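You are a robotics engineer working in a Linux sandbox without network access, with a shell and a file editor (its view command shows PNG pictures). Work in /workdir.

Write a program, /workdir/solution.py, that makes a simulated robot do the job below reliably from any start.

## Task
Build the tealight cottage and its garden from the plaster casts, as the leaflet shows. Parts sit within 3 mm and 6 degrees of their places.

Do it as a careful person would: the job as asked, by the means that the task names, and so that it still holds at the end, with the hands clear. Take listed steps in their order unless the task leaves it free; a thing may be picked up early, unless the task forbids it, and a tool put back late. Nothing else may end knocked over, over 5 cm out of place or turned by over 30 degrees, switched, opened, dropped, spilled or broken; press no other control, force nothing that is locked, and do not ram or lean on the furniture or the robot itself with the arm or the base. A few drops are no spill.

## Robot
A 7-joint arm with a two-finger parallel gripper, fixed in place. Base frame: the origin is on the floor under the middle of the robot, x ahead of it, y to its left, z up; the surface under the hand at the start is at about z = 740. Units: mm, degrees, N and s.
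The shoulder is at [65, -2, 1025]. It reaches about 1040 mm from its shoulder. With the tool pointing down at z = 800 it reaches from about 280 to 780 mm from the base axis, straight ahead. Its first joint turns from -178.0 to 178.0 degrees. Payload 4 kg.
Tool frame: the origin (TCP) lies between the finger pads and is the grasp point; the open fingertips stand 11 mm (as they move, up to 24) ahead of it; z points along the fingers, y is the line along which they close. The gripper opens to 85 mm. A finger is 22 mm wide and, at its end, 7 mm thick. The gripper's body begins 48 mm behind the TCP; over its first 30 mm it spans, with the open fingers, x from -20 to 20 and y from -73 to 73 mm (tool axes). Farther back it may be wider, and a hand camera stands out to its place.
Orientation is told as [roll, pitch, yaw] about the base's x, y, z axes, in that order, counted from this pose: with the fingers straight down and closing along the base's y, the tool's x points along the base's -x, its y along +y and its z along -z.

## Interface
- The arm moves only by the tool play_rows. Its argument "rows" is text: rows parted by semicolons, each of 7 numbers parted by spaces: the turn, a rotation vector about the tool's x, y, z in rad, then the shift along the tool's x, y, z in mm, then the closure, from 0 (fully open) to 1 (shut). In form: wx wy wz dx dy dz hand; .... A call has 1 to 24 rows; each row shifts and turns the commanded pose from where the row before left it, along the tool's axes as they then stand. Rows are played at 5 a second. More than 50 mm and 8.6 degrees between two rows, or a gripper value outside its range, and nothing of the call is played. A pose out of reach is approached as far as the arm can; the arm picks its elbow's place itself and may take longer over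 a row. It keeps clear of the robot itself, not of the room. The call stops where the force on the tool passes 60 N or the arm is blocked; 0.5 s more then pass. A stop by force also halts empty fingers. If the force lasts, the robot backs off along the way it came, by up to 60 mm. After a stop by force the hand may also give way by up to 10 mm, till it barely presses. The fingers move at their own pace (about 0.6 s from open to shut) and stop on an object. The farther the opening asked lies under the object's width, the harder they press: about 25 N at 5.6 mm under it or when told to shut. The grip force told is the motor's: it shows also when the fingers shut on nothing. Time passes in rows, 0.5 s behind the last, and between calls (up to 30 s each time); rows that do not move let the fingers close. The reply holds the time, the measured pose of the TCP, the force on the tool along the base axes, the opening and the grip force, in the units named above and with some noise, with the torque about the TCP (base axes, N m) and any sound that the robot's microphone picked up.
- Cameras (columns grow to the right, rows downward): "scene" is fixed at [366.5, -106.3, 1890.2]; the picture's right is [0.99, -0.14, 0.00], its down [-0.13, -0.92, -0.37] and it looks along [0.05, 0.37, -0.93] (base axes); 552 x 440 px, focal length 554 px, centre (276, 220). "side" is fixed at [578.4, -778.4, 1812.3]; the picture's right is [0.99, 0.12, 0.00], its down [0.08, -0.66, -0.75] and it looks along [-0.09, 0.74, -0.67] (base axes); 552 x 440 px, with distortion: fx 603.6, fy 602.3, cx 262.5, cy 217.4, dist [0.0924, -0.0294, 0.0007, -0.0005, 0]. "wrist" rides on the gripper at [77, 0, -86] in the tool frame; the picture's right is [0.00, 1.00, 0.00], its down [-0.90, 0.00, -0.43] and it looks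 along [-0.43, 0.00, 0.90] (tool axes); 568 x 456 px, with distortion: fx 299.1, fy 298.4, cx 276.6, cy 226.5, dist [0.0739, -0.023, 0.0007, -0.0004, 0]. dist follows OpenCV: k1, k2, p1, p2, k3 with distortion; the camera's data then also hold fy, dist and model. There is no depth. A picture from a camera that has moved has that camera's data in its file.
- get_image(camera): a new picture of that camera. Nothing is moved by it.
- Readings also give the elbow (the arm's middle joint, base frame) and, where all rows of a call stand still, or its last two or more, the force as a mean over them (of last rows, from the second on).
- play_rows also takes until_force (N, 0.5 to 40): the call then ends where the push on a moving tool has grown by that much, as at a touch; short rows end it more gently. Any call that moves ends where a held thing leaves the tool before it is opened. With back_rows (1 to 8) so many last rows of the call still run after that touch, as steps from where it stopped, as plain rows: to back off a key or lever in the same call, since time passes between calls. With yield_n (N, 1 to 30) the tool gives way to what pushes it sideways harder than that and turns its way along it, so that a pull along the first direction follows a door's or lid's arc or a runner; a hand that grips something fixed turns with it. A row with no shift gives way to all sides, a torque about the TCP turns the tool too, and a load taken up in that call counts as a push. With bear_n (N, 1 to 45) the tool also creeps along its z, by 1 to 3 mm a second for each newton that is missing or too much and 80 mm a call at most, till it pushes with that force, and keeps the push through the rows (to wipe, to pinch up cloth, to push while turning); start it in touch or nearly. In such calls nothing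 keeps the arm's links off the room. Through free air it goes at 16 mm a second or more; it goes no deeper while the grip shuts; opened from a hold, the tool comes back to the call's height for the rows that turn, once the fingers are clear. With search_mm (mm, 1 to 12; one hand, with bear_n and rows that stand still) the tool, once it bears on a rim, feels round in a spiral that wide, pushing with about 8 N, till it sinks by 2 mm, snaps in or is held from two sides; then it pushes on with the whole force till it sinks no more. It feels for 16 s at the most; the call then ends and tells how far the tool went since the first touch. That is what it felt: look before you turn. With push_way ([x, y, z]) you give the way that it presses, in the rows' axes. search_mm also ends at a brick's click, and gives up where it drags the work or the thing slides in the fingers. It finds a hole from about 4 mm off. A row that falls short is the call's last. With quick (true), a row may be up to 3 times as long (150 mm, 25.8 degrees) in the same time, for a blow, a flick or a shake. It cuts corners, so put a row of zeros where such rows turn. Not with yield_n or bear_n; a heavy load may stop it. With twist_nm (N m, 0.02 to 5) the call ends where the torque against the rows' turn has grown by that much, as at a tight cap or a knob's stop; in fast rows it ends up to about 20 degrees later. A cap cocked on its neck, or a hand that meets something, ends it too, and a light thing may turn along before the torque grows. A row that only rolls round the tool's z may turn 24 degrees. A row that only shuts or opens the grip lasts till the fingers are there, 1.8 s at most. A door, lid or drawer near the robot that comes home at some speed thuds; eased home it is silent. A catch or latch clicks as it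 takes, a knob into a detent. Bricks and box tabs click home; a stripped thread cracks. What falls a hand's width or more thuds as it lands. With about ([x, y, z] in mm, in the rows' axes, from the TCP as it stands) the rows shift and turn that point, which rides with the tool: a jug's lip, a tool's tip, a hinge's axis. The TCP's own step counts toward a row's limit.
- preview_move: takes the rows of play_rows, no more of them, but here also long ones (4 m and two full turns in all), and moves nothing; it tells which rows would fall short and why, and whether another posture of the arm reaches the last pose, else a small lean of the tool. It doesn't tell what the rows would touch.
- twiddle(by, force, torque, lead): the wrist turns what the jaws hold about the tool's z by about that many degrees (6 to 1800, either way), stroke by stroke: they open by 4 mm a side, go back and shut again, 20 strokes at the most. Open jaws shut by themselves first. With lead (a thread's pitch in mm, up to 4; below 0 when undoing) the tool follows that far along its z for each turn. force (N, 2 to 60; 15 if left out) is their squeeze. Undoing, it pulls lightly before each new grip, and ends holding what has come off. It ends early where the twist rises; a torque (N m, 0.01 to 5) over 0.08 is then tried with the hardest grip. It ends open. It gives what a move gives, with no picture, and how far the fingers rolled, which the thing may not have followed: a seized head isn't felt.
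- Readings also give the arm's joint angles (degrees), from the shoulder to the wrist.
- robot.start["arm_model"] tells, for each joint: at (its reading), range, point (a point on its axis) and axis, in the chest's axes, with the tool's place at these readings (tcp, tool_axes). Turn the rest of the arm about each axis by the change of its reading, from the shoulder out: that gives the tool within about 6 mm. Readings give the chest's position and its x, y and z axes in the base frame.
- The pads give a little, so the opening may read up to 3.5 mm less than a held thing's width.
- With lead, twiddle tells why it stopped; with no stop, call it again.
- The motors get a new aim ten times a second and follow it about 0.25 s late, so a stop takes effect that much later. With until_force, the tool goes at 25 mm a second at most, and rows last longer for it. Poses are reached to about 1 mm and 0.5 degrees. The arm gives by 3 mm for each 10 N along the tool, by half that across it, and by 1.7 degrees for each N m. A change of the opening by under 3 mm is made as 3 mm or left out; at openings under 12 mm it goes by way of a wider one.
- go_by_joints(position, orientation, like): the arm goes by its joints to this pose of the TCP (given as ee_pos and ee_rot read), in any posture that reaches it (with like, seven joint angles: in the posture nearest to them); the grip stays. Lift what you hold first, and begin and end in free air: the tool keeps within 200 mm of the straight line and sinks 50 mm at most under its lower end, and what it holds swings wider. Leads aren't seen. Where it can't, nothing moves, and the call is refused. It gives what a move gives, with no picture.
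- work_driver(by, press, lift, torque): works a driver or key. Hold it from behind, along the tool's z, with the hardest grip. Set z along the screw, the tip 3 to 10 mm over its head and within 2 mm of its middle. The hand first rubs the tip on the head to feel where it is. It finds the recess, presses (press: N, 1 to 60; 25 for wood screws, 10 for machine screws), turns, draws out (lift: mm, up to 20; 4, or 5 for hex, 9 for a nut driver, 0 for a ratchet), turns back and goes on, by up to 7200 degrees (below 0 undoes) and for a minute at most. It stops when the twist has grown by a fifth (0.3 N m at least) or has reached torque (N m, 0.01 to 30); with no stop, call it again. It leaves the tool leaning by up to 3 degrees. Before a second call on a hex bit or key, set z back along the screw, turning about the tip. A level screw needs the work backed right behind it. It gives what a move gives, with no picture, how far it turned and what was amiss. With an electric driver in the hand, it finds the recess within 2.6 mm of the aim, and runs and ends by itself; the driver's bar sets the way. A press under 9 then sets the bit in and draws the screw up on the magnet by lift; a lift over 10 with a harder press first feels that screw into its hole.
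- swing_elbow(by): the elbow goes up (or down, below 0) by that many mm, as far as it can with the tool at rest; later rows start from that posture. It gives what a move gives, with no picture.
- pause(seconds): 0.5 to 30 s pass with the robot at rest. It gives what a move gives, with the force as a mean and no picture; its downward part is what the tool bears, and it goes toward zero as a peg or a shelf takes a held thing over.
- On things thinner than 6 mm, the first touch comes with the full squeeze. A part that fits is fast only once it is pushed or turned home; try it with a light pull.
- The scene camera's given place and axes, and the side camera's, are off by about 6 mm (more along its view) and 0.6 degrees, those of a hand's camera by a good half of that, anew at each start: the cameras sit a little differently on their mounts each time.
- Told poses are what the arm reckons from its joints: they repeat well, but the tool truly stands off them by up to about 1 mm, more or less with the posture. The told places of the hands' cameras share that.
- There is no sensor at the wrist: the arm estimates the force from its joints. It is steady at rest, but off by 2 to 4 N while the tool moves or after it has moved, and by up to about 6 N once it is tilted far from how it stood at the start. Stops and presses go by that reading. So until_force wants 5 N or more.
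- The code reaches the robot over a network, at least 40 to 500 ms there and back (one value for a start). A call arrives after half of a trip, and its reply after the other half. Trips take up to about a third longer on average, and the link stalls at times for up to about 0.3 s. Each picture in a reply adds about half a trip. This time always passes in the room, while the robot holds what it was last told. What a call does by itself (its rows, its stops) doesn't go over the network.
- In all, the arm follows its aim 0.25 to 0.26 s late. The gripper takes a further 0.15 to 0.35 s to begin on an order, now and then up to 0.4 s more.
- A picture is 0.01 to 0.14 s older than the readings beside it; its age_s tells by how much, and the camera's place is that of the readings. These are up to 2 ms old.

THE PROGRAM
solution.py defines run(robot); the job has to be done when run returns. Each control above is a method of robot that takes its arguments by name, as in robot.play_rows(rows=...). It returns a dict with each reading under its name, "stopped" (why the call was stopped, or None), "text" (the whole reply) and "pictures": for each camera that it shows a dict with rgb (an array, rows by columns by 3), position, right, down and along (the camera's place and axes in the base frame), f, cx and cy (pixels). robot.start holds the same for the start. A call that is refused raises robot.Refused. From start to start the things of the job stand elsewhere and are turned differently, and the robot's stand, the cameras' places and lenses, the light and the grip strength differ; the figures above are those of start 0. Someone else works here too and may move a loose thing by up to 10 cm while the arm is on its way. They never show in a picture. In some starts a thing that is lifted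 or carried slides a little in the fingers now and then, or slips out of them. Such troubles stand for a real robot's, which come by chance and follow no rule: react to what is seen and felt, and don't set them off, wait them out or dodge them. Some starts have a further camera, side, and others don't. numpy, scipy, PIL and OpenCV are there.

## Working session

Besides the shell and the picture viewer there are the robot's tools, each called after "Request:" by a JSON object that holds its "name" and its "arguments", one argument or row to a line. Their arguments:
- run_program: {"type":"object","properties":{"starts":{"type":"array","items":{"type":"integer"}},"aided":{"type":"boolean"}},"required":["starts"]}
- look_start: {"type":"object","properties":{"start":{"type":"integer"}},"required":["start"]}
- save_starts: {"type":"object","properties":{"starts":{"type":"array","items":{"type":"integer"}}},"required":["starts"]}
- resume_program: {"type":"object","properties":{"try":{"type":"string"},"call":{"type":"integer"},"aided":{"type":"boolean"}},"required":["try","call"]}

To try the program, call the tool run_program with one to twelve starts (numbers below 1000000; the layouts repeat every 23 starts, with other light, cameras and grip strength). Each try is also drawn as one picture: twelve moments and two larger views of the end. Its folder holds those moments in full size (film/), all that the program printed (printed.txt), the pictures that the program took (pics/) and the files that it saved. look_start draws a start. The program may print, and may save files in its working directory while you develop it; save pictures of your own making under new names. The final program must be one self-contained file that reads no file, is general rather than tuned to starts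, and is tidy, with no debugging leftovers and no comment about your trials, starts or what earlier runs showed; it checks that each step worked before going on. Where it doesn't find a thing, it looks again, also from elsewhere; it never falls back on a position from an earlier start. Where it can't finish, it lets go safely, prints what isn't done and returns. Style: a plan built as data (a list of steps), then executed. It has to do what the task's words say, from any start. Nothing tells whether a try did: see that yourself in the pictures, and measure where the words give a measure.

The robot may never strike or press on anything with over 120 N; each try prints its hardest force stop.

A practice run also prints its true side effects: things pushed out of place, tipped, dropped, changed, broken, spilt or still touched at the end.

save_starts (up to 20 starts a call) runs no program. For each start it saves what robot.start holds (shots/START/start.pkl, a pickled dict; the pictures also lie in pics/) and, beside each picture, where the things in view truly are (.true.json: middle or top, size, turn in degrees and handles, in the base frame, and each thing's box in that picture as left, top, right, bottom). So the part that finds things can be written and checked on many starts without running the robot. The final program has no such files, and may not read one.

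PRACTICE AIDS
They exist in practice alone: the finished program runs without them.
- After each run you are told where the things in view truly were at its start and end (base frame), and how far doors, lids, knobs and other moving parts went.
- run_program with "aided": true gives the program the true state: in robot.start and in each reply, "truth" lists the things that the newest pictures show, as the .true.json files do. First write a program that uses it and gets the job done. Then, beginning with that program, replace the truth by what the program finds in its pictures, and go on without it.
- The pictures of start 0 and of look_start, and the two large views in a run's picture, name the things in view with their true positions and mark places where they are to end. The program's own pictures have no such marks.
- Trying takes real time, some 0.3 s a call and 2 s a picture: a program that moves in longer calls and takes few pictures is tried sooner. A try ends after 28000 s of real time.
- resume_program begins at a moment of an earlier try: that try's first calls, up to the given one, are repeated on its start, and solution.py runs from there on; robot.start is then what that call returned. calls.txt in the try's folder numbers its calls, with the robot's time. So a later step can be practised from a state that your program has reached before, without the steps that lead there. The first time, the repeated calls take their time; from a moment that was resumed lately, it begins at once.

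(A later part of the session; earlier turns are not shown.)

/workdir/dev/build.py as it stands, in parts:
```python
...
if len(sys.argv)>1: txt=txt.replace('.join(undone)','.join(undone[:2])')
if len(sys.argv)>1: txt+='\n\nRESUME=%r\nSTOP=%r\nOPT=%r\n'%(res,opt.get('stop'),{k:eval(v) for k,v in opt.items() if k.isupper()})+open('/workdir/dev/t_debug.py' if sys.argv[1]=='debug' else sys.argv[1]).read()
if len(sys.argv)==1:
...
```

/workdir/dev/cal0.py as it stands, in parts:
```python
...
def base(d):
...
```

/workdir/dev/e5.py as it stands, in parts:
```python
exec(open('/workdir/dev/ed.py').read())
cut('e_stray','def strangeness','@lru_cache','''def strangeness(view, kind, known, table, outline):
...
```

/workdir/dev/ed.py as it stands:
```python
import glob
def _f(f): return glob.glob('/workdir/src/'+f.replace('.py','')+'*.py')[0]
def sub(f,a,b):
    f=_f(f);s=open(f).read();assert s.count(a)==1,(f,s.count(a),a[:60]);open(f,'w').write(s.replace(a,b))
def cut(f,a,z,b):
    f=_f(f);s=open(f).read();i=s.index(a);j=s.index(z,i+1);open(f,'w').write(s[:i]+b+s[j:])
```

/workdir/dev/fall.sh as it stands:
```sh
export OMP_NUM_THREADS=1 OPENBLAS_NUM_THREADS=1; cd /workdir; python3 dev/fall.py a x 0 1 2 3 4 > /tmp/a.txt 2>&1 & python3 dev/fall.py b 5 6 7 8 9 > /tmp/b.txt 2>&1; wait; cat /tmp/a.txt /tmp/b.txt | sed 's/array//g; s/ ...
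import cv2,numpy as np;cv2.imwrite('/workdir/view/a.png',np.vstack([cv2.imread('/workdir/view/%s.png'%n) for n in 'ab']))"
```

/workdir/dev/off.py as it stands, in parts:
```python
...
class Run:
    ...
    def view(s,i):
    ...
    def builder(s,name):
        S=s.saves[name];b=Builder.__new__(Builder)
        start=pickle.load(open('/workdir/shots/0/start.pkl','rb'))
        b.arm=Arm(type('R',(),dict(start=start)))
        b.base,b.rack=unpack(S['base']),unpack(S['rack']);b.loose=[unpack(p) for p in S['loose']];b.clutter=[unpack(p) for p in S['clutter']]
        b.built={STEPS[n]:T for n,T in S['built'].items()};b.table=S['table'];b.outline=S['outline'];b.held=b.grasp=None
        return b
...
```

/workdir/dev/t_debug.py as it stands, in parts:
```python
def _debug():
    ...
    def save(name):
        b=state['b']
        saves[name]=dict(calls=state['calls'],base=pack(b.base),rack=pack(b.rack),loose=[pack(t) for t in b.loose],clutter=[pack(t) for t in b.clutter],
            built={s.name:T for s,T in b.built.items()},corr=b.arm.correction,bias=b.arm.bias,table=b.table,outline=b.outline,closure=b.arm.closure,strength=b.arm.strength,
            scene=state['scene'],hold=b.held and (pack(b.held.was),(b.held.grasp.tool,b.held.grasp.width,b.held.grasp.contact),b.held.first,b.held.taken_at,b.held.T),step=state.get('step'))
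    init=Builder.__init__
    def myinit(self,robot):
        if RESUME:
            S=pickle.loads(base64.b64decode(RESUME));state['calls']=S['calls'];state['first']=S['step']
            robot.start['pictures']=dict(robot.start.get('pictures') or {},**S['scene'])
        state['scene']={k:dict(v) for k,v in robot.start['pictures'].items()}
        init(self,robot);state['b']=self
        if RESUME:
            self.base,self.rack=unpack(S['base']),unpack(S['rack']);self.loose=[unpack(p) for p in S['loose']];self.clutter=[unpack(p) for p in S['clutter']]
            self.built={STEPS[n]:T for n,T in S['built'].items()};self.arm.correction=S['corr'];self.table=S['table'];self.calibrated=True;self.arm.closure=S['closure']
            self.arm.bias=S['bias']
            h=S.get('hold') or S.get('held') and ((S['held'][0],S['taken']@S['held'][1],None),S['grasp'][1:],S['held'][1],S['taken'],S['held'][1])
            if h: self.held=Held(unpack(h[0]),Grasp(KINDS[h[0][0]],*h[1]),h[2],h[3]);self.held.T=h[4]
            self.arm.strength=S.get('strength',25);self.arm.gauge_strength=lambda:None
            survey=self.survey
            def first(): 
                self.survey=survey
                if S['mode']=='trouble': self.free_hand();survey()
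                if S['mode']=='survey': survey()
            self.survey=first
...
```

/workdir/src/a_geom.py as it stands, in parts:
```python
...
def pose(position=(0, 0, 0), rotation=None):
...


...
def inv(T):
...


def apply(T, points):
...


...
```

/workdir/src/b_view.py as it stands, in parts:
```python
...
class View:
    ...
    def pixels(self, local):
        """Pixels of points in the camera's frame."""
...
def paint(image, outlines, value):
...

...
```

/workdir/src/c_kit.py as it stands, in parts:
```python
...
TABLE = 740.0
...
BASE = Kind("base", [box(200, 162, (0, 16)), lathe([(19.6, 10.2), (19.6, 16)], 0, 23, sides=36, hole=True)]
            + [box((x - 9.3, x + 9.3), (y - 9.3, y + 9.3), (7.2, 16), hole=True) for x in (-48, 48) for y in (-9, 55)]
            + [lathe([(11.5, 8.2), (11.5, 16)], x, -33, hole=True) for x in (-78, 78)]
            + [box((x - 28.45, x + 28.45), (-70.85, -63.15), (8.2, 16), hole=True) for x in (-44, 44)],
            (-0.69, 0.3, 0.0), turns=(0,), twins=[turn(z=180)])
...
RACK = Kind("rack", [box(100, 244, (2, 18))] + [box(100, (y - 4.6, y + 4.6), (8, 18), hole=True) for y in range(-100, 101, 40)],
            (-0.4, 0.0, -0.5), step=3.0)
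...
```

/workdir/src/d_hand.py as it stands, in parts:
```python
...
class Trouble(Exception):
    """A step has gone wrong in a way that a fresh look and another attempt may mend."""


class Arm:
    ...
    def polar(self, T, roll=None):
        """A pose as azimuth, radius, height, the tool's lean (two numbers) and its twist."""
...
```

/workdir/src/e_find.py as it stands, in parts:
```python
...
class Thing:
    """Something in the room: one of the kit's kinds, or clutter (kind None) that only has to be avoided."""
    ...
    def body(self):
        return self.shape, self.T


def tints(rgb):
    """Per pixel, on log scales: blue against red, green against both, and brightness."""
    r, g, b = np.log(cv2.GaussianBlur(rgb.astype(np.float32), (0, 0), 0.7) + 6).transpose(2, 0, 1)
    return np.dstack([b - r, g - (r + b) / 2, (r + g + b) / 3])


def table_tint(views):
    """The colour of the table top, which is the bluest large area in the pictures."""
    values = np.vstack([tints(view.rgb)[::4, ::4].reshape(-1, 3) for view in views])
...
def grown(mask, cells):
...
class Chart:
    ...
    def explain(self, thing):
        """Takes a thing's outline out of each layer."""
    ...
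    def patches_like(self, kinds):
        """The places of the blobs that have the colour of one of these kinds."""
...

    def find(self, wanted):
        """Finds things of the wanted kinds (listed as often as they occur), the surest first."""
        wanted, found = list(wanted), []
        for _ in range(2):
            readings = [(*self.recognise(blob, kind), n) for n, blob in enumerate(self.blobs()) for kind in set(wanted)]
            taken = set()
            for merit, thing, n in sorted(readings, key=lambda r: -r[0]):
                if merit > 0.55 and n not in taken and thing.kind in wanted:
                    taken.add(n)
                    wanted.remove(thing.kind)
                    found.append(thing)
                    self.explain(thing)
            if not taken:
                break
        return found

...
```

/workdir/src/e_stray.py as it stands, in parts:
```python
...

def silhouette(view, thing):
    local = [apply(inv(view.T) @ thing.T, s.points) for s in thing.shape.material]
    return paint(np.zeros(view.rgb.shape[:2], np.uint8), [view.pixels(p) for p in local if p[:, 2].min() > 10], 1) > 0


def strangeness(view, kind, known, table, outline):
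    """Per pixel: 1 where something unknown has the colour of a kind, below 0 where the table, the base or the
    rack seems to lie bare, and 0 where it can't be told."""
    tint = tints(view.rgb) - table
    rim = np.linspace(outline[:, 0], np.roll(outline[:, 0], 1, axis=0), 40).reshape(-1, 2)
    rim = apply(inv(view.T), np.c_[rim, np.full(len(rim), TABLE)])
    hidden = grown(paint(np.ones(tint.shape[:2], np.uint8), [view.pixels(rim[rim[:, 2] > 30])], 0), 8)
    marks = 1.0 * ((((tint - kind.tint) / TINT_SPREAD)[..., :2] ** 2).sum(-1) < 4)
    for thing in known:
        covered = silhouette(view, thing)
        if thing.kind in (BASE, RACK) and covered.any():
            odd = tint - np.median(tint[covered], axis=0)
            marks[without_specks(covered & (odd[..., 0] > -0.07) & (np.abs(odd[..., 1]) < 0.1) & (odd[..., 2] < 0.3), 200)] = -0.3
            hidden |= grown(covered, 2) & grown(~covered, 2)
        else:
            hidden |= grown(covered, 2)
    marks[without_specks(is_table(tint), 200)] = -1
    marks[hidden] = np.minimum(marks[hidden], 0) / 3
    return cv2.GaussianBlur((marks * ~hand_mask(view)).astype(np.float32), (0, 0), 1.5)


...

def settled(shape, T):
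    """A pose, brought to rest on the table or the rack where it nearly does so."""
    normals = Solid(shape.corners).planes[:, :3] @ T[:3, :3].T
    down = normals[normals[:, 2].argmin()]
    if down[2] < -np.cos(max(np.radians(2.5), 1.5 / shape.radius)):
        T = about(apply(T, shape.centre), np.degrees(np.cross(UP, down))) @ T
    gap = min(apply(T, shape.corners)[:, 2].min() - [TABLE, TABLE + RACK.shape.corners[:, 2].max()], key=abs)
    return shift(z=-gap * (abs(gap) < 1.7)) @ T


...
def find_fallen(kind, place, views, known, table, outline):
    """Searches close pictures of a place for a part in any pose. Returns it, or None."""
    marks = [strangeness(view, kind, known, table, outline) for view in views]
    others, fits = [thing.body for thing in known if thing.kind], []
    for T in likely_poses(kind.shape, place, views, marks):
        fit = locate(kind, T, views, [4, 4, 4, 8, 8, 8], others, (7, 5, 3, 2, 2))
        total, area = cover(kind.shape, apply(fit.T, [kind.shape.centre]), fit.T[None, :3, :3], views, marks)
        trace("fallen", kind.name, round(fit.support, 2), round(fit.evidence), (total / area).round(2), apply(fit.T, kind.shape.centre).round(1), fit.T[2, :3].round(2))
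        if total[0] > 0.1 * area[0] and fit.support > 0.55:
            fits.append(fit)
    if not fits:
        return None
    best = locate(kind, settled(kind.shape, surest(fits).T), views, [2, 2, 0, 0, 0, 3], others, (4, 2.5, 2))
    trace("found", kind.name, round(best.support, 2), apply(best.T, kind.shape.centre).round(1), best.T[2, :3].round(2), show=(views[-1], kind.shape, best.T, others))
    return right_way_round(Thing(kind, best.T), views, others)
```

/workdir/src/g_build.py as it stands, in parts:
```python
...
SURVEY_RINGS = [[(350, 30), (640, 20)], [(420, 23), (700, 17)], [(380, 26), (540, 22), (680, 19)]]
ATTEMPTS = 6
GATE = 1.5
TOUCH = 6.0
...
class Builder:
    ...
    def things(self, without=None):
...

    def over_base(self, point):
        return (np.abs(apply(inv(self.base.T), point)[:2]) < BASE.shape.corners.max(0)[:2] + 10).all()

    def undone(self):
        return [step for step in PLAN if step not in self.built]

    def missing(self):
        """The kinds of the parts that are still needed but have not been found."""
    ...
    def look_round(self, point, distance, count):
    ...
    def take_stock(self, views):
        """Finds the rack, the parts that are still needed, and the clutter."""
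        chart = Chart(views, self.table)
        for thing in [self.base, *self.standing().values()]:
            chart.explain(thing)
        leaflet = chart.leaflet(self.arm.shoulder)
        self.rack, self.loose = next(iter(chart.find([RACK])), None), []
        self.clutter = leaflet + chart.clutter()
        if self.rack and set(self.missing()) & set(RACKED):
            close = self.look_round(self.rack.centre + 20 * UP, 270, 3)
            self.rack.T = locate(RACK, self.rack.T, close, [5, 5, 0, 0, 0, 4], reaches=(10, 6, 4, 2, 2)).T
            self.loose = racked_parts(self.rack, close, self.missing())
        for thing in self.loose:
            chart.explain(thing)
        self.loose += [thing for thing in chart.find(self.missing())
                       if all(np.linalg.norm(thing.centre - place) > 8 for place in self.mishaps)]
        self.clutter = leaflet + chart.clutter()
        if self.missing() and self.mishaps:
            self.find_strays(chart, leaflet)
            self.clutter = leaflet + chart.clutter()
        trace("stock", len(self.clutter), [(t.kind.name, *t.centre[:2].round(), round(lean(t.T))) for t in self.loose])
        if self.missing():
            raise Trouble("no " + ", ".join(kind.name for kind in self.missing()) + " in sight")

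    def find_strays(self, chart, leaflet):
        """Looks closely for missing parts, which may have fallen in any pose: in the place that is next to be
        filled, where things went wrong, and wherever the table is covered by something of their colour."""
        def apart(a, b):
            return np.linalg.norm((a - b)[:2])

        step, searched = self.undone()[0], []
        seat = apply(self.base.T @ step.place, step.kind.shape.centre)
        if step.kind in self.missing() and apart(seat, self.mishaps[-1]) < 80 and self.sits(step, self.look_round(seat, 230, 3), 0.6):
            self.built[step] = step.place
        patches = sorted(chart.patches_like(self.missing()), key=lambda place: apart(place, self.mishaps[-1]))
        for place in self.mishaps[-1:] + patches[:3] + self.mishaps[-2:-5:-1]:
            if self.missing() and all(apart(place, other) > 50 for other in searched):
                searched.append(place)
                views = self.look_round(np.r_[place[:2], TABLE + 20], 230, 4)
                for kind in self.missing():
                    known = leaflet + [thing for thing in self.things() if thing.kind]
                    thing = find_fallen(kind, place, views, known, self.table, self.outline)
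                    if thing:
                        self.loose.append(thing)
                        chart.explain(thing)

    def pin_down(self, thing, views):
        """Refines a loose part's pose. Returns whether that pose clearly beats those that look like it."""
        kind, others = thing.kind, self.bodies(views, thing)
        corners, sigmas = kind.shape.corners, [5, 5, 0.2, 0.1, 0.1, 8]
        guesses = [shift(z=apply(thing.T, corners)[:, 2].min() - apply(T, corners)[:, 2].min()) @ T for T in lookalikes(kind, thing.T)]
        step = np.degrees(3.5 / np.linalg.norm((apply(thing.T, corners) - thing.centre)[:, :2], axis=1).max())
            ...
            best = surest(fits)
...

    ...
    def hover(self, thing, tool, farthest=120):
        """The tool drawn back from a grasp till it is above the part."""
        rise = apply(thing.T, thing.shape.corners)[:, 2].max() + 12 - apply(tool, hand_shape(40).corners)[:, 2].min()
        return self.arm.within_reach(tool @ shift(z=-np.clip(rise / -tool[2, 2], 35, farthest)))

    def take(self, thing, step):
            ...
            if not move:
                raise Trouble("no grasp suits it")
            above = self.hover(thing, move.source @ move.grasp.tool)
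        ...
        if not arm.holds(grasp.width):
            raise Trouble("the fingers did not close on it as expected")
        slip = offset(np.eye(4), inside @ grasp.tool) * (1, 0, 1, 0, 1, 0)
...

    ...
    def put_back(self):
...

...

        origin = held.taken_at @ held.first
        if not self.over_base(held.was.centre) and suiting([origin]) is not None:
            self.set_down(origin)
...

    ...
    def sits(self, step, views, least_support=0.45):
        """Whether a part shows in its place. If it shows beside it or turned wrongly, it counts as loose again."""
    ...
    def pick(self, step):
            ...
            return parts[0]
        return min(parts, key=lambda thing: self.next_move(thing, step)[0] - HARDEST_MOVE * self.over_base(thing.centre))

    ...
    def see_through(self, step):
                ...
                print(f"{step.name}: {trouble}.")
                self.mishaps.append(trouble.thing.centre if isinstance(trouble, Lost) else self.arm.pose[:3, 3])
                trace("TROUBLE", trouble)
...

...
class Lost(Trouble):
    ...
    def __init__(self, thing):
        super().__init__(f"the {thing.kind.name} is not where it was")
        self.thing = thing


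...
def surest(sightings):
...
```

View /workdir/view/a.png

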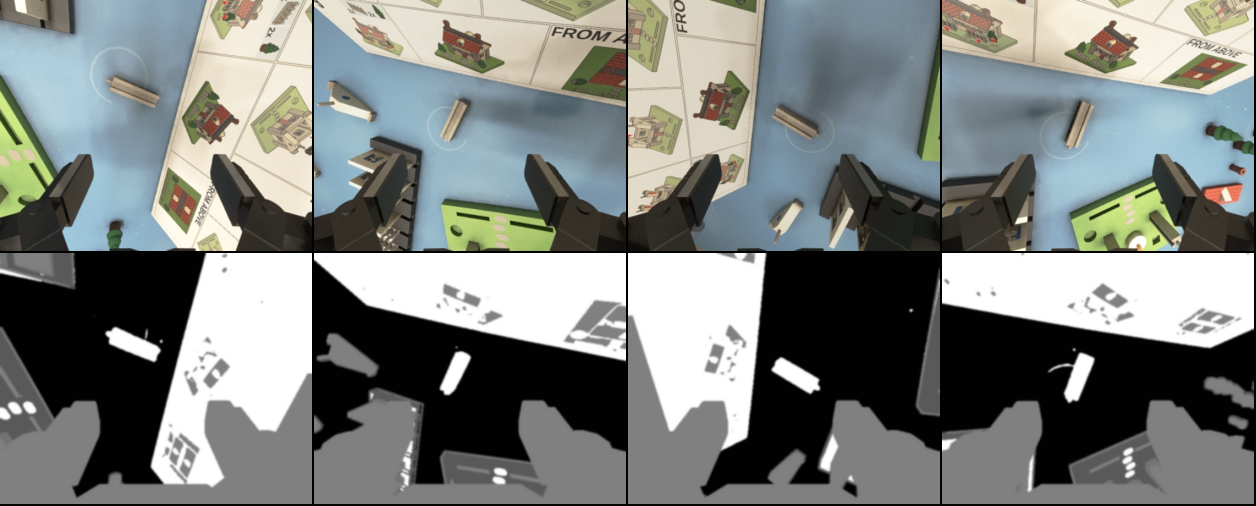

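```bash
cd /workdir && cat > /tmp/e9.py <<'EOF'
exec(open('/workdir/dev/ed.py').read())
cut('e_stray','def silhouette','def strangeness','''def silhouette(view, hulls):
    """The pixels that some convex sets of points cover; what reaches behind the camera is cut off."""
    mask = np.zeros(view.rgb.shape[:2], np.uint8)
    for hull in hulls:
        local = apply(inv(view.T), hull)
        if local[:, 2].min() < 30 < local[:, 2].max():
            local = np.linspace(local[:, None], local[None], 30).reshape(-1, 3)
        if local[:, 2].max() > 30:
            paint(mask, [view.pixels(local[local[:, 2] >= 30])], 1)
    return mask > 0


''')
sub('e_stray','''    rim = np.linspace(outline[:, 0], np.roll(outline[:, 0], 1, axis=0), 40).reshape(-1, 2)
    rim = apply(inv(view.T), np.c_[rim, np.full(len(rim), TABLE)])
    hidden = grown(paint(np.ones(tint.shape[:2], np.uint8), [view.pixels(rim[rim[:, 2] > 30])], 0), 8)
''','''    hidden = grown(~silhouette(view, [np.c_[outline[:, 0], np.full(len(outline), TABLE)]]), 8)
''')
sub('e_stray','covered = silhouette(view, thing)','covered = silhouette(view, [apply(thing.T, solid.points) for solid in thing.shape.material])')
sub('e_stray','''def settled(shape, T):
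    """A pose, brought to rest on the table or the rack where it nearly does so."""''','''def settled(shape, T, known):
    """A pose, brought to rest on the table, the base or the rack where it nearly does so."""''')
sub('e_stray','''    gap = min(apply(T, shape.corners)[:, 2].min() - [TABLE, TABLE + RACK.shape.corners[:, 2].max()], key=abs)
''','''    tops = [thing.top for thing in known if thing.kind in (BASE, RACK) and thing.underlies(apply(T, shape.centre))]
    gap = min(apply(T, shape.corners)[:, 2].min() - np.r_[TABLE, tops], key=abs)
''')
sub('e_stray','settled(kind.shape, surest(fits).T)','settled(kind.shape, surest(fits).T, known)')
sub('e_find','''        return self.shape, self.T

''','''        return self.shape, self.T

    @property
    def top(self):
        return apply(self.T, self.shape.corners)[:, 2].max()

    def underlies(self, point):
        """Whether a point lies over it, or nearly."""
        return (np.abs(apply(inv(self.T), point)[:2]) < self.shape.corners.max(0)[:2] + 10).all()

''')
cut('g_build','    def over_base','    def undone','')
sub('g_build','self.over_base(thing.centre)','self.base.underlies(thing.centre)')
sub('g_build','self.over_base(held.was.centre)','self.base.underlies(held.was.centre)')
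sub('g_build','rise = apply(thing.T, thing.shape.corners)[:, 2].max() + 12','rise = thing.top + 12')
sub('e_find','''    def find(self, wanted):
        """Finds things of the wanted kinds (listed as often as they occur), the surest first."""''','''    def find(self, wanted, credible=bool):
        """Finds credible things of the wanted kinds (listed as often as they occur), the surest first."""''')
sub('e_find','n not in taken and thing.kind in wanted:','n not in taken and thing.kind in wanted and credible(thing):')
sub('g_build','''        self.loose += [thing for thing in chart.find(self.missing())
                       if all(np.linalg.norm(thing.centre - place) > 8 for place in self.mishaps)]
''','''        self.loose += chart.find(self.missing(), self.credible)
''')
sub('g_build','''    def find_strays(''','''    def credible(self, thing):
        """Whether a part that seems to stand somewhere is within reach, and has not misled before."""
        return self.arm.polar(thing.T)[1] < FARTHEST and all(np.linalg.norm(thing.centre - place) > 8 for place in self.mishaps)

    def find_strays(''')
sub('g_build','''ATTEMPTS = 6
''','''FARTHEST = 940.0
ATTEMPTS = 8
''')
cut('g_build','        step, searched = self.undone()[0], []','    def pin_down','''        step, searched = self.undone()[0], []
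        seat = Thing(step.kind, self.base.T @ step.place)
        if step.kind in self.missing() and self.sits(step, self.look_round(seat.centre, 230, 3), 0.6):
            self.built[step] = step.place
        patches = [place for place in chart.patches_like(self.missing()) if apart(place, self.arm.shoulder) < FARTHEST]
        for place in self.mishaps[-1:] + sorted(patches, key=lambda place: apart(place, self.mishaps[-1]))[:3] + self.mishaps[-2:-5:-1]:
            if self.missing() and all(apart(place, other) > 50 for other in searched):
                searched.append(place)
                with contextlib.suppress(Trouble):
                    views = self.look_round(np.r_[place[:2], TABLE + 20], 230, 4)
                    for kind in self.missing():
                        known = leaflet + [thing for thing in self.things() if thing.kind]
                        for thing in filter(None, [find_fallen(kind, place, views, known, self.table, self.outline)]):
                            self.loose.append(thing)
                            chart.explain(thing)

'''.replace('''                    views = self.look_round(np.r_[place[:2], TABLE + 20], 230, 4)
                    for kind in self.missing():
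                        known = leaflet + [thing for thing in self.things() if thing.kind]
                        for thing in filter(None, [find_fallen(kind, place, views, known, self.table, self.outline)]):
                            self.loose.append(thing)
                            chart.explain(thing)
''','''                    self.search(place, chart, leaflet)

    def search(self, place, chart, leaflet):
        views = self.look_round(np.r_[place[:2], TABLE + 20], 230, 4)
        for kind in self.missing():
            thing = find_fallen(kind, place, views, leaflet + [t for t in self.things() if t.kind], self.table, self.outline)
            if thing:
                self.loose.append(thing)
                chart.explain(thing)
'''))
sub('d_hand','''    """A step has gone wrong in a way that a fresh look and another attempt may mend."""
''','''    """A step has gone wrong in a way that a fresh look and another attempt may mend; `thing` is the one at fault."""

    def __init__(self, words, thing=None):
        super().__init__(words)
        self.thing = thing
''')
sub('g_build','''        super().__init__(f"the {thing.kind.name} is not where it was")
        self.thing = thing
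''','''        super().__init__(f"the {thing.kind.name} is not where it was", thing)
''')
sub('g_build','raise Trouble("no grasp suits it")','raise Trouble("no grasp suits it", thing)')
sub('g_build','raise Trouble("the fingers did not close on it as expected")','raise Trouble("the fingers did not close on it as expected", thing)')
sub('g_build','''                self.mishaps.append(trouble.thing.centre if isinstance(trouble, Lost) else self.arm.pose[:3, 3])''','''                thing = getattr(trouble, "thing", None)
                self.mishaps.append(thing.centre if thing else self.arm.pose[:3, 3])''')
s=open('/workdir/dev/t_debug.py').read()
s=s.replace("scene=state['scene'],hold","mishaps=list(b.mishaps),scene=state['scene'],hold").replace("self.arm.bias=S['bias']","self.arm.bias=S['bias'];self.mishaps=S.get('mishaps') or [self.arm.pose[:3,3]]*(S['mode']=='trouble')")
open('/workdir/dev/t_debug.py','w').write(s)
EOF
python3 /tmp/e9.py; sed -i 's/;b.held=b.grasp=None/;b.held=b.grasp=None;b.mishaps=S.get("mishaps",[])/' dev/off.py; bash dev/fall.sh 62 | awk '{printf "%s%s", $0, (NR%2?" | ":"\n")}'
```

```text
x window wall 5s 0.66, 270.6, 516.7, 789.7, -0.4 , 0.68, -0.62 | x window wall 5s 0.88, 275.7, 491.5, 775.1,  0.01, -0.2 , -0.9
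0 window wall 6s 0.97, 419.1, 476.6, 743.4,  0., -1., 0. 0.97, | 0 gable 7s 0.84,  1.8, 551.3, 749. , -1., -0., 0. 0.81, 200, 0
0 chimney pot 7s 0.83, 566.1, 170.1, 748.3, -0.5 , 0.86, 0.08  | 0 fir 8s 0.72, 543.2, -54.3, 752.6, -0.91, -0.32, -0.25 0.81, 
1 fence 8s 0.86, 156.4, 394.9, 761.5,  0., -1., -0. 0.86, 334, | 1 tealight 7s 0.92, 296.4, 269.4, 757. , -0., -0., 1. 0.92, 12
1 fir 8s 0.8, 704.7, 21.4, 752.5, -0.68, -0.68, -0.27 0.83, 10 | 1 fir 8s 0.81, 626.6, 327.8, 752.5,  0.25, -0.93, -0.27 0.82, 
2 side wall 6s 0.92, 404.6, 282.6, 766.4,  1., -0., -0. 0.93,  | 2 tealight 7s 0.86,  662.1, -445.3, 757. ,  0., -0., 1. 0.82, 
2 fir 8s 0.72,  666.8, -119.3, 752.5, -0.83, -0.48, -0.27 0.82 | 2 fir 8s 0.75,  558.5, -191.6, 752.6, -0.77, -0.58, -0.26 0.74
3 side wall 6s 0.86, 341.1, 497.5, 776. , -0.89, 0. , 0.45 0.9 | 3 post 7s  0.25, -58, 0.17, 0.21, -63, 0.17, 0.27, -66, 0.18, 
3 chimney pot 7s 0.81, 414.1, 170.6, 748.5, 0.99, 0.14, 0.07 0 | 3 fence 7s 0.76, 204.4, 465. , 762.8, -0.01, 1. , 0.07 0.79, 1
4 window wall 6s 0.92, 342.3, 517.1, 774. ,  0. , 0.79, -0.61  | 4 gable 6s 0.84, 115.9, 629.9, 749. , -1., -0., 0. 0.85, 232, 
4 chimney pot 6s 0.89, 618.9, 270. , 748.3, -0. , 1. , 0.08 0. | 4 slab 6s 0.92, 589.9, 139.6, 753.5, 0., 0., 1. 0.93, 410, 0.8
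5 window wall 6s 0.86, 333.9, 518.2, 792.6, -0.77, 0.64, 0.  0 | 5 gable 6s 0.84, 165.6, 705.3, 749. , 1., 0., 0. 0.84, 217, 0.
5 fir 8s 0.78, 731.5, 136.1, 752.5, -0.93, 0.25, -0.27 0.79, 9 | 5 ridge 7s 0.89, 678.2, 162.8, 745.7, -0., 0., 1. 0.93, 345, 0
6 window wall 7s 0.91, 474.6, 483.1, 743.4, 0., 1., 0. 0.97, 2 | 6 post 7s 0.83, 184.4, 562.4, 776. , -0., -0., 1. 0.84, 197, 0
6 slab 7s 0.92, 604.2, 111. , 753.5, 0., 0., 1. 0.93, 460, 0.8 | 7 fence 9s 0.8, 188.4, 411.6, 774. , 0., 0., 1. 0.8, 178, 0.45
7 post 7s 0.86, 357.5, 551.6, 748.9, -1., 0., 0. 0.86, 210, 0. | 7 fir 8s 0.71, 717.8, 191.3, 752.6, -0.77, -0.6 , -0.24 0.73, 
7 ridge 7s 0.94, 573.8, 220.1, 745.7, -0., 0., 1. 0.93, 320, 0 | 8 side wall 6s 0.96, 368.1, 362.9, 753.7, -0.1 , -0.95, 0.28 0
8 gable 6s 0.91, 250.6, 606.4, 749. , -1., 0., 0. 0.85, 227, 0 | 8 slab 7s 0.94, 745. , -89.2, 753.5, 0., 0., 1. 0.95, 444, 0.8
9 side wall 6s 0.94, 395. , 543.4, 761.4, -0., 1., -0. 0.95, 1 | 9 gable 6s 0.86, 140.3, 635.2, 769.5,  0., -0., 1. 0.89, 335, 
9 chimney pot 0s   | 9 slab 6s 0.92, 641.5, 287.6, 758.3,  0. , -0.31, 0.95 0.91, 3
```

```bash
cd /workdir && ls && wc -l src/*.py && cat dev/build.py
```

```text
dev
pics
runs
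shots
solution.py
src
start0
view
    13 src/0_head.py
   205 src/a_geom.py
   196 src/b_view.py
   122 src/c_kit.py
   283 src/d_hand.py
   325 src/e_find.py
   170 src/e_stray.py
   191 src/f_plan.py
   636 src/g_build.py
  2141 total
# build.py [debug|file] [stop=STEP] [from=RUN:NAME[:survey]]
import glob,sys,pickle,base64
fs=sorted(glob.glob('/workdir/src/*.py'))
txt='\n\n'.join(open(f).read().rstrip()+'\n' for f in fs)
opt=dict(a.split('=') for a in sys.argv[2:])
res=None
if 'from' in opt:
    r,n,*m=opt['from'].split(':');d=glob.glob('/workdir/runs/%s*'%r)[0]
    S=pickle.load(open(d+'/saves.pkl','rb'))[n];S['mode']=m[0] if m else 'trouble' if n[0]=='T' else 'step'
    res=base64.b64encode(pickle.dumps(S)).decode();print(d.split('/')[-1],'call',S['calls'])
if len(sys.argv)>1: txt=txt.replace('.join(undone)','.join(undone[:2])')
if len(sys.argv)>1: txt+='\n\nRESUME=%r\nSTOP=%r\nOPT=%r\n'%(res,opt.get('stop'),{k:eval(v) for k,v in opt.items() if k.isupper()})+open('/workdir/dev/t_debug.py' if sys.argv[1]=='debug' else sys.argv[1]).read()
if len(sys.argv)==1:
    import re
    txt=txt.replace('\n\ndef trace(*words, show=None):\n    pass\n','')
    txt=re.sub(r'^ *trace\(.*\n','',txt,flags=re.M);compile(txt,'solution.py','exec');assert 'trace' not in txt
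open('/workdir/solution.py','w').write(txt)
```

```bash
cd /workdir && cat src/0_head.py src/a_geom.py src/b_view.py
```

```text
import contextlib
import itertools
from collections import Counter, namedtuple
from functools import cached_property, lru_cache

import cv2
import numpy as np
from scipy.spatial import ConvexHull, cKDTree
from scipy.spatial.transform import Rotation


def trace(*words, show=None):
    pass
# ---------------------------------------------------------------- geometry

UP = np.array([0.0, 0.0, 1.0])
STILL = np.zeros(3)
TOOL_DOWN = np.diag([-1.0, 1.0, -1.0])


def unit(v):
    v = np.asarray(v, float)
    return v / np.maximum(np.linalg.norm(v, axis=-1, keepdims=True), 1e-12)


def wrap(angle, period=360.0):
    return (angle + period / 2) % period - period / 2


def pose(position=(0, 0, 0), rotation=None):
    T = np.eye(4)
    T[:3, 3] = position
    if rotation is not None:
        T[:3, :3] = rotation
    return T


def spin(vector):
    """The rotation matrix of a rotation vector in degrees."""
    return cv2.Rodrigues(np.radians(np.asarray(vector, float)))[0]


def shift(x=0.0, y=0.0, z=0.0):
    return pose((x, y, z))


def turn(x=0.0, y=0.0, z=0.0):
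    return pose(rotation=spin((x, y, z)))


def flat(x, y, z, yaw):
    return pose((x, y, z), spin((0, 0, yaw)))


def about(point, vector):
    """The motion that turns about a point."""
    return shift(*point) @ turn(*vector) @ shift(*-np.asarray(point))


def inv(T):
    return pose(-T[:3, :3].T @ T[:3, 3], T[:3, :3].T)


def apply(T, points):
    return np.asarray(points, float) @ T[:3, :3].T + T[:3, 3]


def nudge(d):
    """The small motion of six numbers: a shift in mm, then a rotation vector in degrees."""
    return pose(d[:3], spin(d[3:6]))


def offset(A, B):
    """The six numbers d with B = A @ nudge(d)."""
    D = inv(A) @ B
    return np.r_[D[:3, 3], Rotation.from_matrix(D[:3, :3]).as_rotvec(degrees=True)]


def heading(v):
    return float(np.degrees(np.arctan2(v[1], v[0])))


def lean(T):
    """Degrees between a frame's z and the vertical."""
    return float(np.degrees(np.arccos(np.clip(T[2, 2], -1, 1))))


class Solid:
    """The convex hull of some points: material, or with hole=True a cavity inside one other solid."""

    def __init__(self, points, hole=False):
        self.points, self.hole = np.asarray(points, float), hole
        self.hull = ConvexHull(self.points)
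        equations = self.hull.equations
        self.planes = equations[np.unique(np.round(equations, 3) + 0.0, axis=0, return_index=True)[1]]

    def moved(self, T):
        return Solid(apply(T, self.points), self.hole)

    def edges(self):
        """Yields each edge's ends and the normals of the two faces that meet there."""
        hull = self.hull
        for i, corners in enumerate(hull.simplices):
            for k, j in enumerate(hull.neighbors[i]):
                n1, n2 = hull.equations[i, :3], hull.equations[j, :3]
                if j > i and n1 @ n2 < 0.9999:
                    a, b = sorted(np.delete(corners, k))
                    yield self.points[a], self.points[b], n1, n2

    @cached_property
    def ways(self):
        """The directions of its long edges."""
        ways = [unit(b - a) for a, b, _, _ in self.edges() if np.linalg.norm(b - a) > 12]
        kept = [UP]
        for way in ways:
            if np.abs(np.array(kept) @ way).max() < 0.97:
                kept.append(way)
        return np.array(kept)

    def depth(self, points):
        """How far points lie inside; below zero outside."""
        return -(points @ self.planes[:, :3].T + self.planes[:, 3]).max(axis=-1)

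    def chord(self, eye, points):
        """The share of each line from the eye to a point that runs through the solid."""
        start = self.planes[:, :3] @ eye + self.planes[:, 3]
        rate = (points - eye) @ self.planes[:, :3].T
        rate[np.abs(rate) < 1e-9] = 1e-9
        t = -start / rate
        enter = np.where(rate < 0, t, 0).max(axis=1).clip(0, 1)
        leave = np.where(rate > 0, t, 1).min(axis=1).clip(0, 1)
        return np.maximum(leave - enter, 0)


def span(v):
    return (-v / 2, v / 2) if np.isscalar(v) else v


def box(x, y, z, **kind):
    """Each argument is a range, or a width about zero."""
    return Solid([(a, b, c) for a in span(x) for b in span(y) for c in span(z)], **kind)


def lathe(profile, x=0.0, y=0.0, sides=24, **kind):
    """A convex body of revolution from (radius, height) pairs."""
    angles = (np.arange(sides) + 0.5) * 2 * np.pi / sides
    grow = 2 / (1 + np.cos(np.pi / sides))
    return Solid([(x + grow * r * np.cos(a), y + grow * r * np.sin(a), z) for r, z in profile for a in angles], **kind)


def prism(outline, x, **kind):
    """A convex outline in y and z, drawn out along x."""
    return Solid([(a, b, c) for a in span(x) for b, c in outline], **kind)


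class Shape:
    """A body made of solids, with points along all of its creases and outlines.

    Of a `matt` body, little but the outer outline shows in a picture.
    """

    def __init__(self, solids, step=2.0, matt=False):
        self.solids, self.matt = solids, matt
        self.material = [s for s in solids if not s.hole]
        self.corners = np.vstack([s.points for s in self.material])
        self.centre = (self.corners.min(0) + self.corners.max(0)) / 2
        self.radius = np.linalg.norm(self.corners - self.centre, axis=1).max()
        self.step = step

    def lying(self, T):
        """The pose on a level top at the origin that the body tips into from a given one."""
        planes = Solid(apply(T, self.corners - self.centre) - T[:3, 3]).planes
        down = planes[np.argmax(planes[:, 2] / planes[:, 3]), :3]
        T = pose(rotation=Rotation.align_vectors([-UP], [down])[0].as_matrix() @ T[:3, :3]) @ shift(*-self.centre)
        return shift(z=-apply(T, self.corners)[:, 2].min()) @ T

    def inside(self, points):
        return sum((s.depth(points) > 0) * (-1 if s.hole else 1) for s in self.solids) > 0

    @cached_property
    def marks(self):
        """Edge points, their tangents, the normals beside them, and whether they are creases."""
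        rows = []
        for solid in self.solids:
            for a, b, n1, n2 in solid.edges():
                length = np.linalg.norm(b - a)
                count = max(1, int(length / self.step))
                if length > 0.3:
                    rows += [np.r_[a + (b - a) * (i + 0.5) / count, (b - a) / length, n1, n2] for i in range(count)]
        rows = np.array(rows)
        points, tangents, n1, n2 = np.split(rows, 4, axis=1)
        angles = (np.arange(24) + 0.5) * np.pi / 12
        ring = np.cos(angles)[:, None, None] * n1 + np.sin(angles)[:, None, None] * np.cross(tangents, n1)
        filled = self.inside(points + 0.1 * ring).sum(axis=0)
        crease = (n1 * n2).sum(1) < np.cos(np.radians(24))
        keep = (filled > 0) & (filled < 24) & ((filled != 12) | ~crease)
        keep[np.setdiff1d(np.arange(len(rows)), np.unique(np.round(points, 2) + 0.0, axis=0, return_index=True)[1])] = False
        return points[keep], tangents[keep], n1[keep], n2[keep], crease[keep]

    def hides(self, eye, points):
        """Which points the body hides from the eye (all in its own frame)."""
        reach = np.linalg.norm(points - eye, axis=1)
        along = np.clip((points - eye) @ (self.centre - eye) / reach ** 2, 0, 1)
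        near = np.linalg.norm(eye + along[:, None] * (points - eye) - self.centre, axis=1) < self.radius + 1
        hidden = np.zeros(len(points), bool)
        if near.any():
            through = sum(s.chord(eye, points[near]) * (-1 if s.hole else 1) for s in self.solids)
            hidden[near] = through * reach[near] > 0.2
        return hidden

    def seen_from(self, eye):
        """The edge points and tangents that show from an eye in the body's frame."""
        points, tangents, n1, n2, crease = self.marks
        sight = eye - points
        shown = crease | ((n1 * sight).sum(1) * (n2 * sight).sum(1) < 0)
        points, tangents = points[shown], tangents[shown]
        free = ~self.hides(eye, points)
        return points[free], tangents[free]
# ---------------------------------------------------------------- pictures

PIXEL_ORIGIN = -0.5
CHROMA_WEIGHT = 1.5
EDGE_FLOOR = 3.0
CHANCE, STRAY_RIDGE = 0.45, 0.12
DIRECTIONS = 12


class View:
    """One picture with its camera. `told` is the camera's pose as reported, `T` as calibrated."""

    def __init__(self, picture, correction=np.eye(4)):
        self.rgb = np.asarray(picture["rgb"])
        axes = np.array([picture["right"], picture["down"], picture["along"]], float).T
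        self.told = pose(picture["position"], Rotation.from_matrix(axes).as_matrix())
        self.T = self.told @ correction
        self.focal = np.array([picture["f"], picture.get("fy", picture["f"])], float)
        self.middle = np.array([picture["cx"], picture["cy"]], float) + PIXEL_ORIGIN
        self.dist = np.array(picture.get("dist", np.zeros(5)), float)
        self.size = np.array(self.rgb.shape[1::-1])
        self.screens = []

    @property
    def eye(self):
        return self.T[:3, 3]

    def pixels(self, local):
        """Pixels of points in the camera's frame."""
        k1, k2, p1, p2, k3 = self.dist
        z = np.maximum(local[..., 2], 1e-3)
        x, y = np.clip(local[..., 0] / z, -1.6, 1.6), np.clip(local[..., 1] / z, -1.6, 1.6)
        r2 = x * x + y * y
        radial = 1 + r2 * (k1 + r2 * (k2 + r2 * k3))
        u = x * radial + 2 * p1 * x * y + p2 * (r2 + 2 * x * x)
        v = y * radial + p1 * (r2 + 2 * y * y) + 2 * p2 * x * y
        return np.stack([u, v], axis=-1) * self.focal + self.middle

    def project(self, points):
        return self.pixels(apply(inv(self.T), points))

    def within(self, pixels, margin=0):
        return ((pixels >= margin) & (pixels <= self.size - 1 - margin)).all(axis=-1)

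    def rays(self, pixels):
        plain = (np.asarray(pixels, float).reshape(-1, 1, 2) - self.middle) / self.focal
        plain = cv2.undistortPoints(plain, np.eye(3), self.dist).reshape(-1, 2)
        return np.c_[plain, np.ones(len(plain))] @ self.T[:3, :3].T

    def on_level(self, pixels, z):
        rays = self.rays(pixels)
        return self.eye + rays * ((z - self.eye[2]) / np.minimum(rays[:, 2:], -1e-3))

    @cached_property
    def tones(self):
        """Brightness and two colour differences, as floats."""
        return cv2.cvtColor(self.rgb.astype(np.float32), cv2.COLOR_RGB2YCrCb)

    def sample(self, image, pixels, how=cv2.INTER_LINEAR):
        grid = pixels.reshape(-1, pixels.shape[-2], 2).astype(np.float32)
        values = cv2.remap(image, grid[..., 0], grid[..., 1], how, borderMode=cv2.BORDER_REPLICATE)
        return values.reshape(pixels.shape[:-1] + image.shape[2:])

    def edges_of(self, shape, T, others=()):
        """A placed shape's visible edge points (own frame), with their pixels and normals in the picture."""
        points, tangents = shape.seen_from(apply(inv(T), self.eye))
        world = apply(T, points)
        pixels = self.project(world)
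        way = self.project(world + 0.2 * tangents @ T[:3, :3].T) - pixels
        keep = self.within(pixels, 4) & (apply(inv(self.T), world)[:, 2] > 20)
        normals = unit(way)[:, ::-1] * (1, -1)
        for other, place in list(others) + self.screens:
            if keep.any():
                back = inv(place)
                keep[keep] = ~other.hides(apply(back, self.eye), apply(back, world[keep]))
        weights = np.minimum(np.linalg.norm(way, axis=1) / 0.2 * shape.step / 3, 1)
        if shape.matt and keep.any():
            covered = paint(np.zeros(self.rgb.shape[:2], np.uint8), [self.project(apply(T, s.points)) for s in shape.material], 1)
            weights[self.sample(cv2.erode(covered, np.ones((5, 5))), pixels[None])[0] > 0] *= 0.2
        return points[keep], pixels[keep], normals[keep], weights[keep]

    @cached_property
    def ridges(self):
        """How clearly an edge runs through each pixel: a picture for each direction, one below the other."""
        tones = self.tones * np.float32([1, CHROMA_WEIGHT, CHROMA_WEIGHT]) ** 0.5
        dx, dy = (cv2.Sobel(tones, cv2.CV_32F, *order, scale=0.25) for order in ((1, 0), (0, 1)))
        xx, xy, yy = (cv2.GaussianBlur((a * b).sum(-1), (0, 0), 0.7) for a, b in ((dx, dx), (dx, dy), (dy, dy)))
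        pictures = []
        for angle in np.arange(DIRECTIONS, dtype=np.float32) * np.pi / DIRECTIONS:
            c, s = np.cos(angle), np.sin(angle)
            power = np.maximum(xx * c * c + xy * 2 * c * s + yy * s * s, 0)
            step = np.sqrt(power)
            beside = sum(cv2.warpAffine(step, np.c_[np.eye(2), (k * c, k * s)], step.shape[::-1], borderMode=cv2.BORDER_REPLICATE)
                         for k in (-2, 2)) / 2
            pictures.append(np.maximum(step - beside, 0) / (step + 4) * (power / (xx + yy + 1e-3)) ** 2)
        return np.vstack(pictures)

    @cached_property
    def wide_ridges(self):
        return cv2.dilate(self.ridges, np.ones((3, 3))) - 0.05

    def scan(self, shape, T, ways, steps, others, coarse=False):
        """Shifts a shape by some steps along some directions, and heeds the edges that this moves in the picture.

        Returns how much more clearly than by chance they show at each step, and their weight.
        """
        points, pixels, normals, weights = self.edges_of(shape, T, others)
        if not len(points):
            return np.zeros(len(steps)), 0.0
        world = apply(T, points)
        rates = np.linalg.norm([((self.project(world + way) - pixels) * normals).sum(1) for way in ways], axis=0)
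        weights = weights * np.minimum(rates, 0.8) ** 2
        moved = self.project(world + (steps @ ways)[:, None])
        shown = self.within(moved, 2)
        moved[..., 1] += self.size[1] * (np.round(np.arctan2(*normals.T[::-1]) / np.pi * DIRECTIONS) % DIRECTIONS)
        return (self.sample(self.wide_ridges if coarse else self.ridges, moved) - STRAY_RIDGE) * shown @ weights, weights.sum()

    def find_edges(self, pixels, normals, reach):
        """Looks along the normals for steps in the picture: their distances and strengths."""
        steps = np.arange(-reach - 1, reach + 1.01, 0.5)
        across = pixels[:, None] + steps[:, None] * normals[:, None]
        along = (normals[:, ::-1] * (1, -1))[:, None]
        profile = sum(self.sample(self.tones, across + k * along, cv2.INTER_CUBIC) for k in (-1.3, 0, 1.3)) / 3
        slope = (profile[:, 3:] + profile[:, 2:-1] - profile[:, 1:-2] - profile[:, :-3]) / 2
        strength = np.sqrt(slope[..., 0] ** 2 + CHROMA_WEIGHT * (slope[..., 1:] ** 2).sum(-1))
        places = (steps[1:-2] + steps[2:-1]) / 2
        left, mid, right = strength[:, :-2], strength[:, 1:-1], strength[:, 2:]
        merit = np.sqrt(mid) * ((mid >= left) & (mid > right)) * np.exp(-0.5 * (places[1:-1] / (0.6 * reach)) ** 2)
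        rows, best = np.arange(len(pixels)), merit.argmax(axis=1)
        a, b, c = left[rows, best], mid[rows, best], right[rows, best]
        found = places[1:-1][best] + 0.25 * (a - c) / np.minimum(a - 2 * b + c, -1e-6)
        return np.clip(found, -reach, reach), b * (merit[rows, best] > 0)


def paint(image, outlines, value):
    for outline in outlines:
        hull = cv2.convexHull(np.clip(outline, -4000, 4000).astype(np.float32))
        cv2.fillConvexPoly(image, np.round(hull * 8).astype(np.int32), value, shift=3)
    return image


def reweighted(pixels, normals, weights):
    """Two sets of weights for edge points: those for measuring are low where another edge runs close by,
    and those for counting evidence are shared out where several edges fall on one line."""
    i, j = cKDTree(pixels).query_pairs(6.0, output_type="ndarray").T
    alike = np.abs((normals[i] * normals[j]).sum(1)) > 0.9
    i, j = np.r_[i[alike], j[alike]], np.r_[j[alike], i[alike]]
    across, along = (np.abs(((pixels[j] - pixels[i]) * way).sum(1)) for way in (normals[i], normals[i][:, ::-1] * (1, -1)))
    crowded = np.bincount(i, (across > 0.35 + 0.2 * along) & (across < 2.6) & (np.hypot(across, along) < 5), len(pixels)) > 0
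    load = (weights + np.bincount(i, weights[j] * (1 - along / 6) * (across < 1.5), len(pixels))) / 2
    return weights * np.where(crowded, 0.1, 1), weights / np.maximum(load, 1)


Fit = namedtuple("Fit", "values support evidence")


def fit_edges(scenes, sigmas, start=None, reaches=(6, 4, 2.5, 2, 2)):
    """Finds the numbers that lay the models' edges on those of the pictures.

    scenes(values) lists (view, camera pose, shape, pose, other bodies); sigmas tell how far each
    number is expected to lie from zero. The result also holds the share of the edges that were met,
    and how many more were met than chance would give.
    """
    sigmas = np.asarray(sigmas, float)
    free = np.flatnonzero(sigmas > 0)
    values = np.zeros(len(sigmas)) if start is None else np.array(start, float)
    for reach in reaches:
        targets = []
        for view, camera, shape, T, others in scenes(values):
            view.T = camera
            points, pixels, normals, weights = view.edges_of(shape, T, others)
            if len(points):
                found, strength = view.find_edges(pixels, normals, reach)
                clear = strength ** 2 / (strength ** 2 + EDGE_FLOOR ** 2)
                targets.append((points, normals, (pixels * normals).sum(1) + found, clear, *reweighted(pixels, normals, weights)))
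            else:
                targets.append((points, normals, *[weights] * 4))
        clear, weights, shares = (np.concatenate([t[k] for t in targets]) for k in (3, 4, 5))
        if weights.sum() < 5:
            return Fit(values, 0.0, 0.0)

        def misses(trial):
            return np.concatenate([(view.pixels(apply(inv(camera) @ T, t[0])) * t[1]).sum(1) - t[2]
                                   for (view, camera, _, T, _), t in zip(scenes(trial), targets)])

        miss = misses(values)
        slopes = np.stack([(misses(values + 0.01 * np.eye(len(values))[k]) - miss) / 0.01 for k in free], axis=1)
        step = np.zeros(len(free))
        for scale in np.geomspace(reach / 2, reach / 6, 6):
            trust = weights * clear / (1 + ((miss + slopes @ step) / scale) ** 2) ** 2
            normal = slopes.T @ (slopes * trust[:, None]) + np.diag(sigmas[free] ** -2.0)
            step = -np.linalg.solve(normal, slopes.T @ (trust * miss) + values[free] / sigmas[free] ** 2)
        values[free] += step
        miss = miss + slopes @ step
    met = clear * (np.abs(miss) < 0.8)
    return Fit(values, float(met @ weights / weights.sum()), float((met - CHANCE) @ shares))
```

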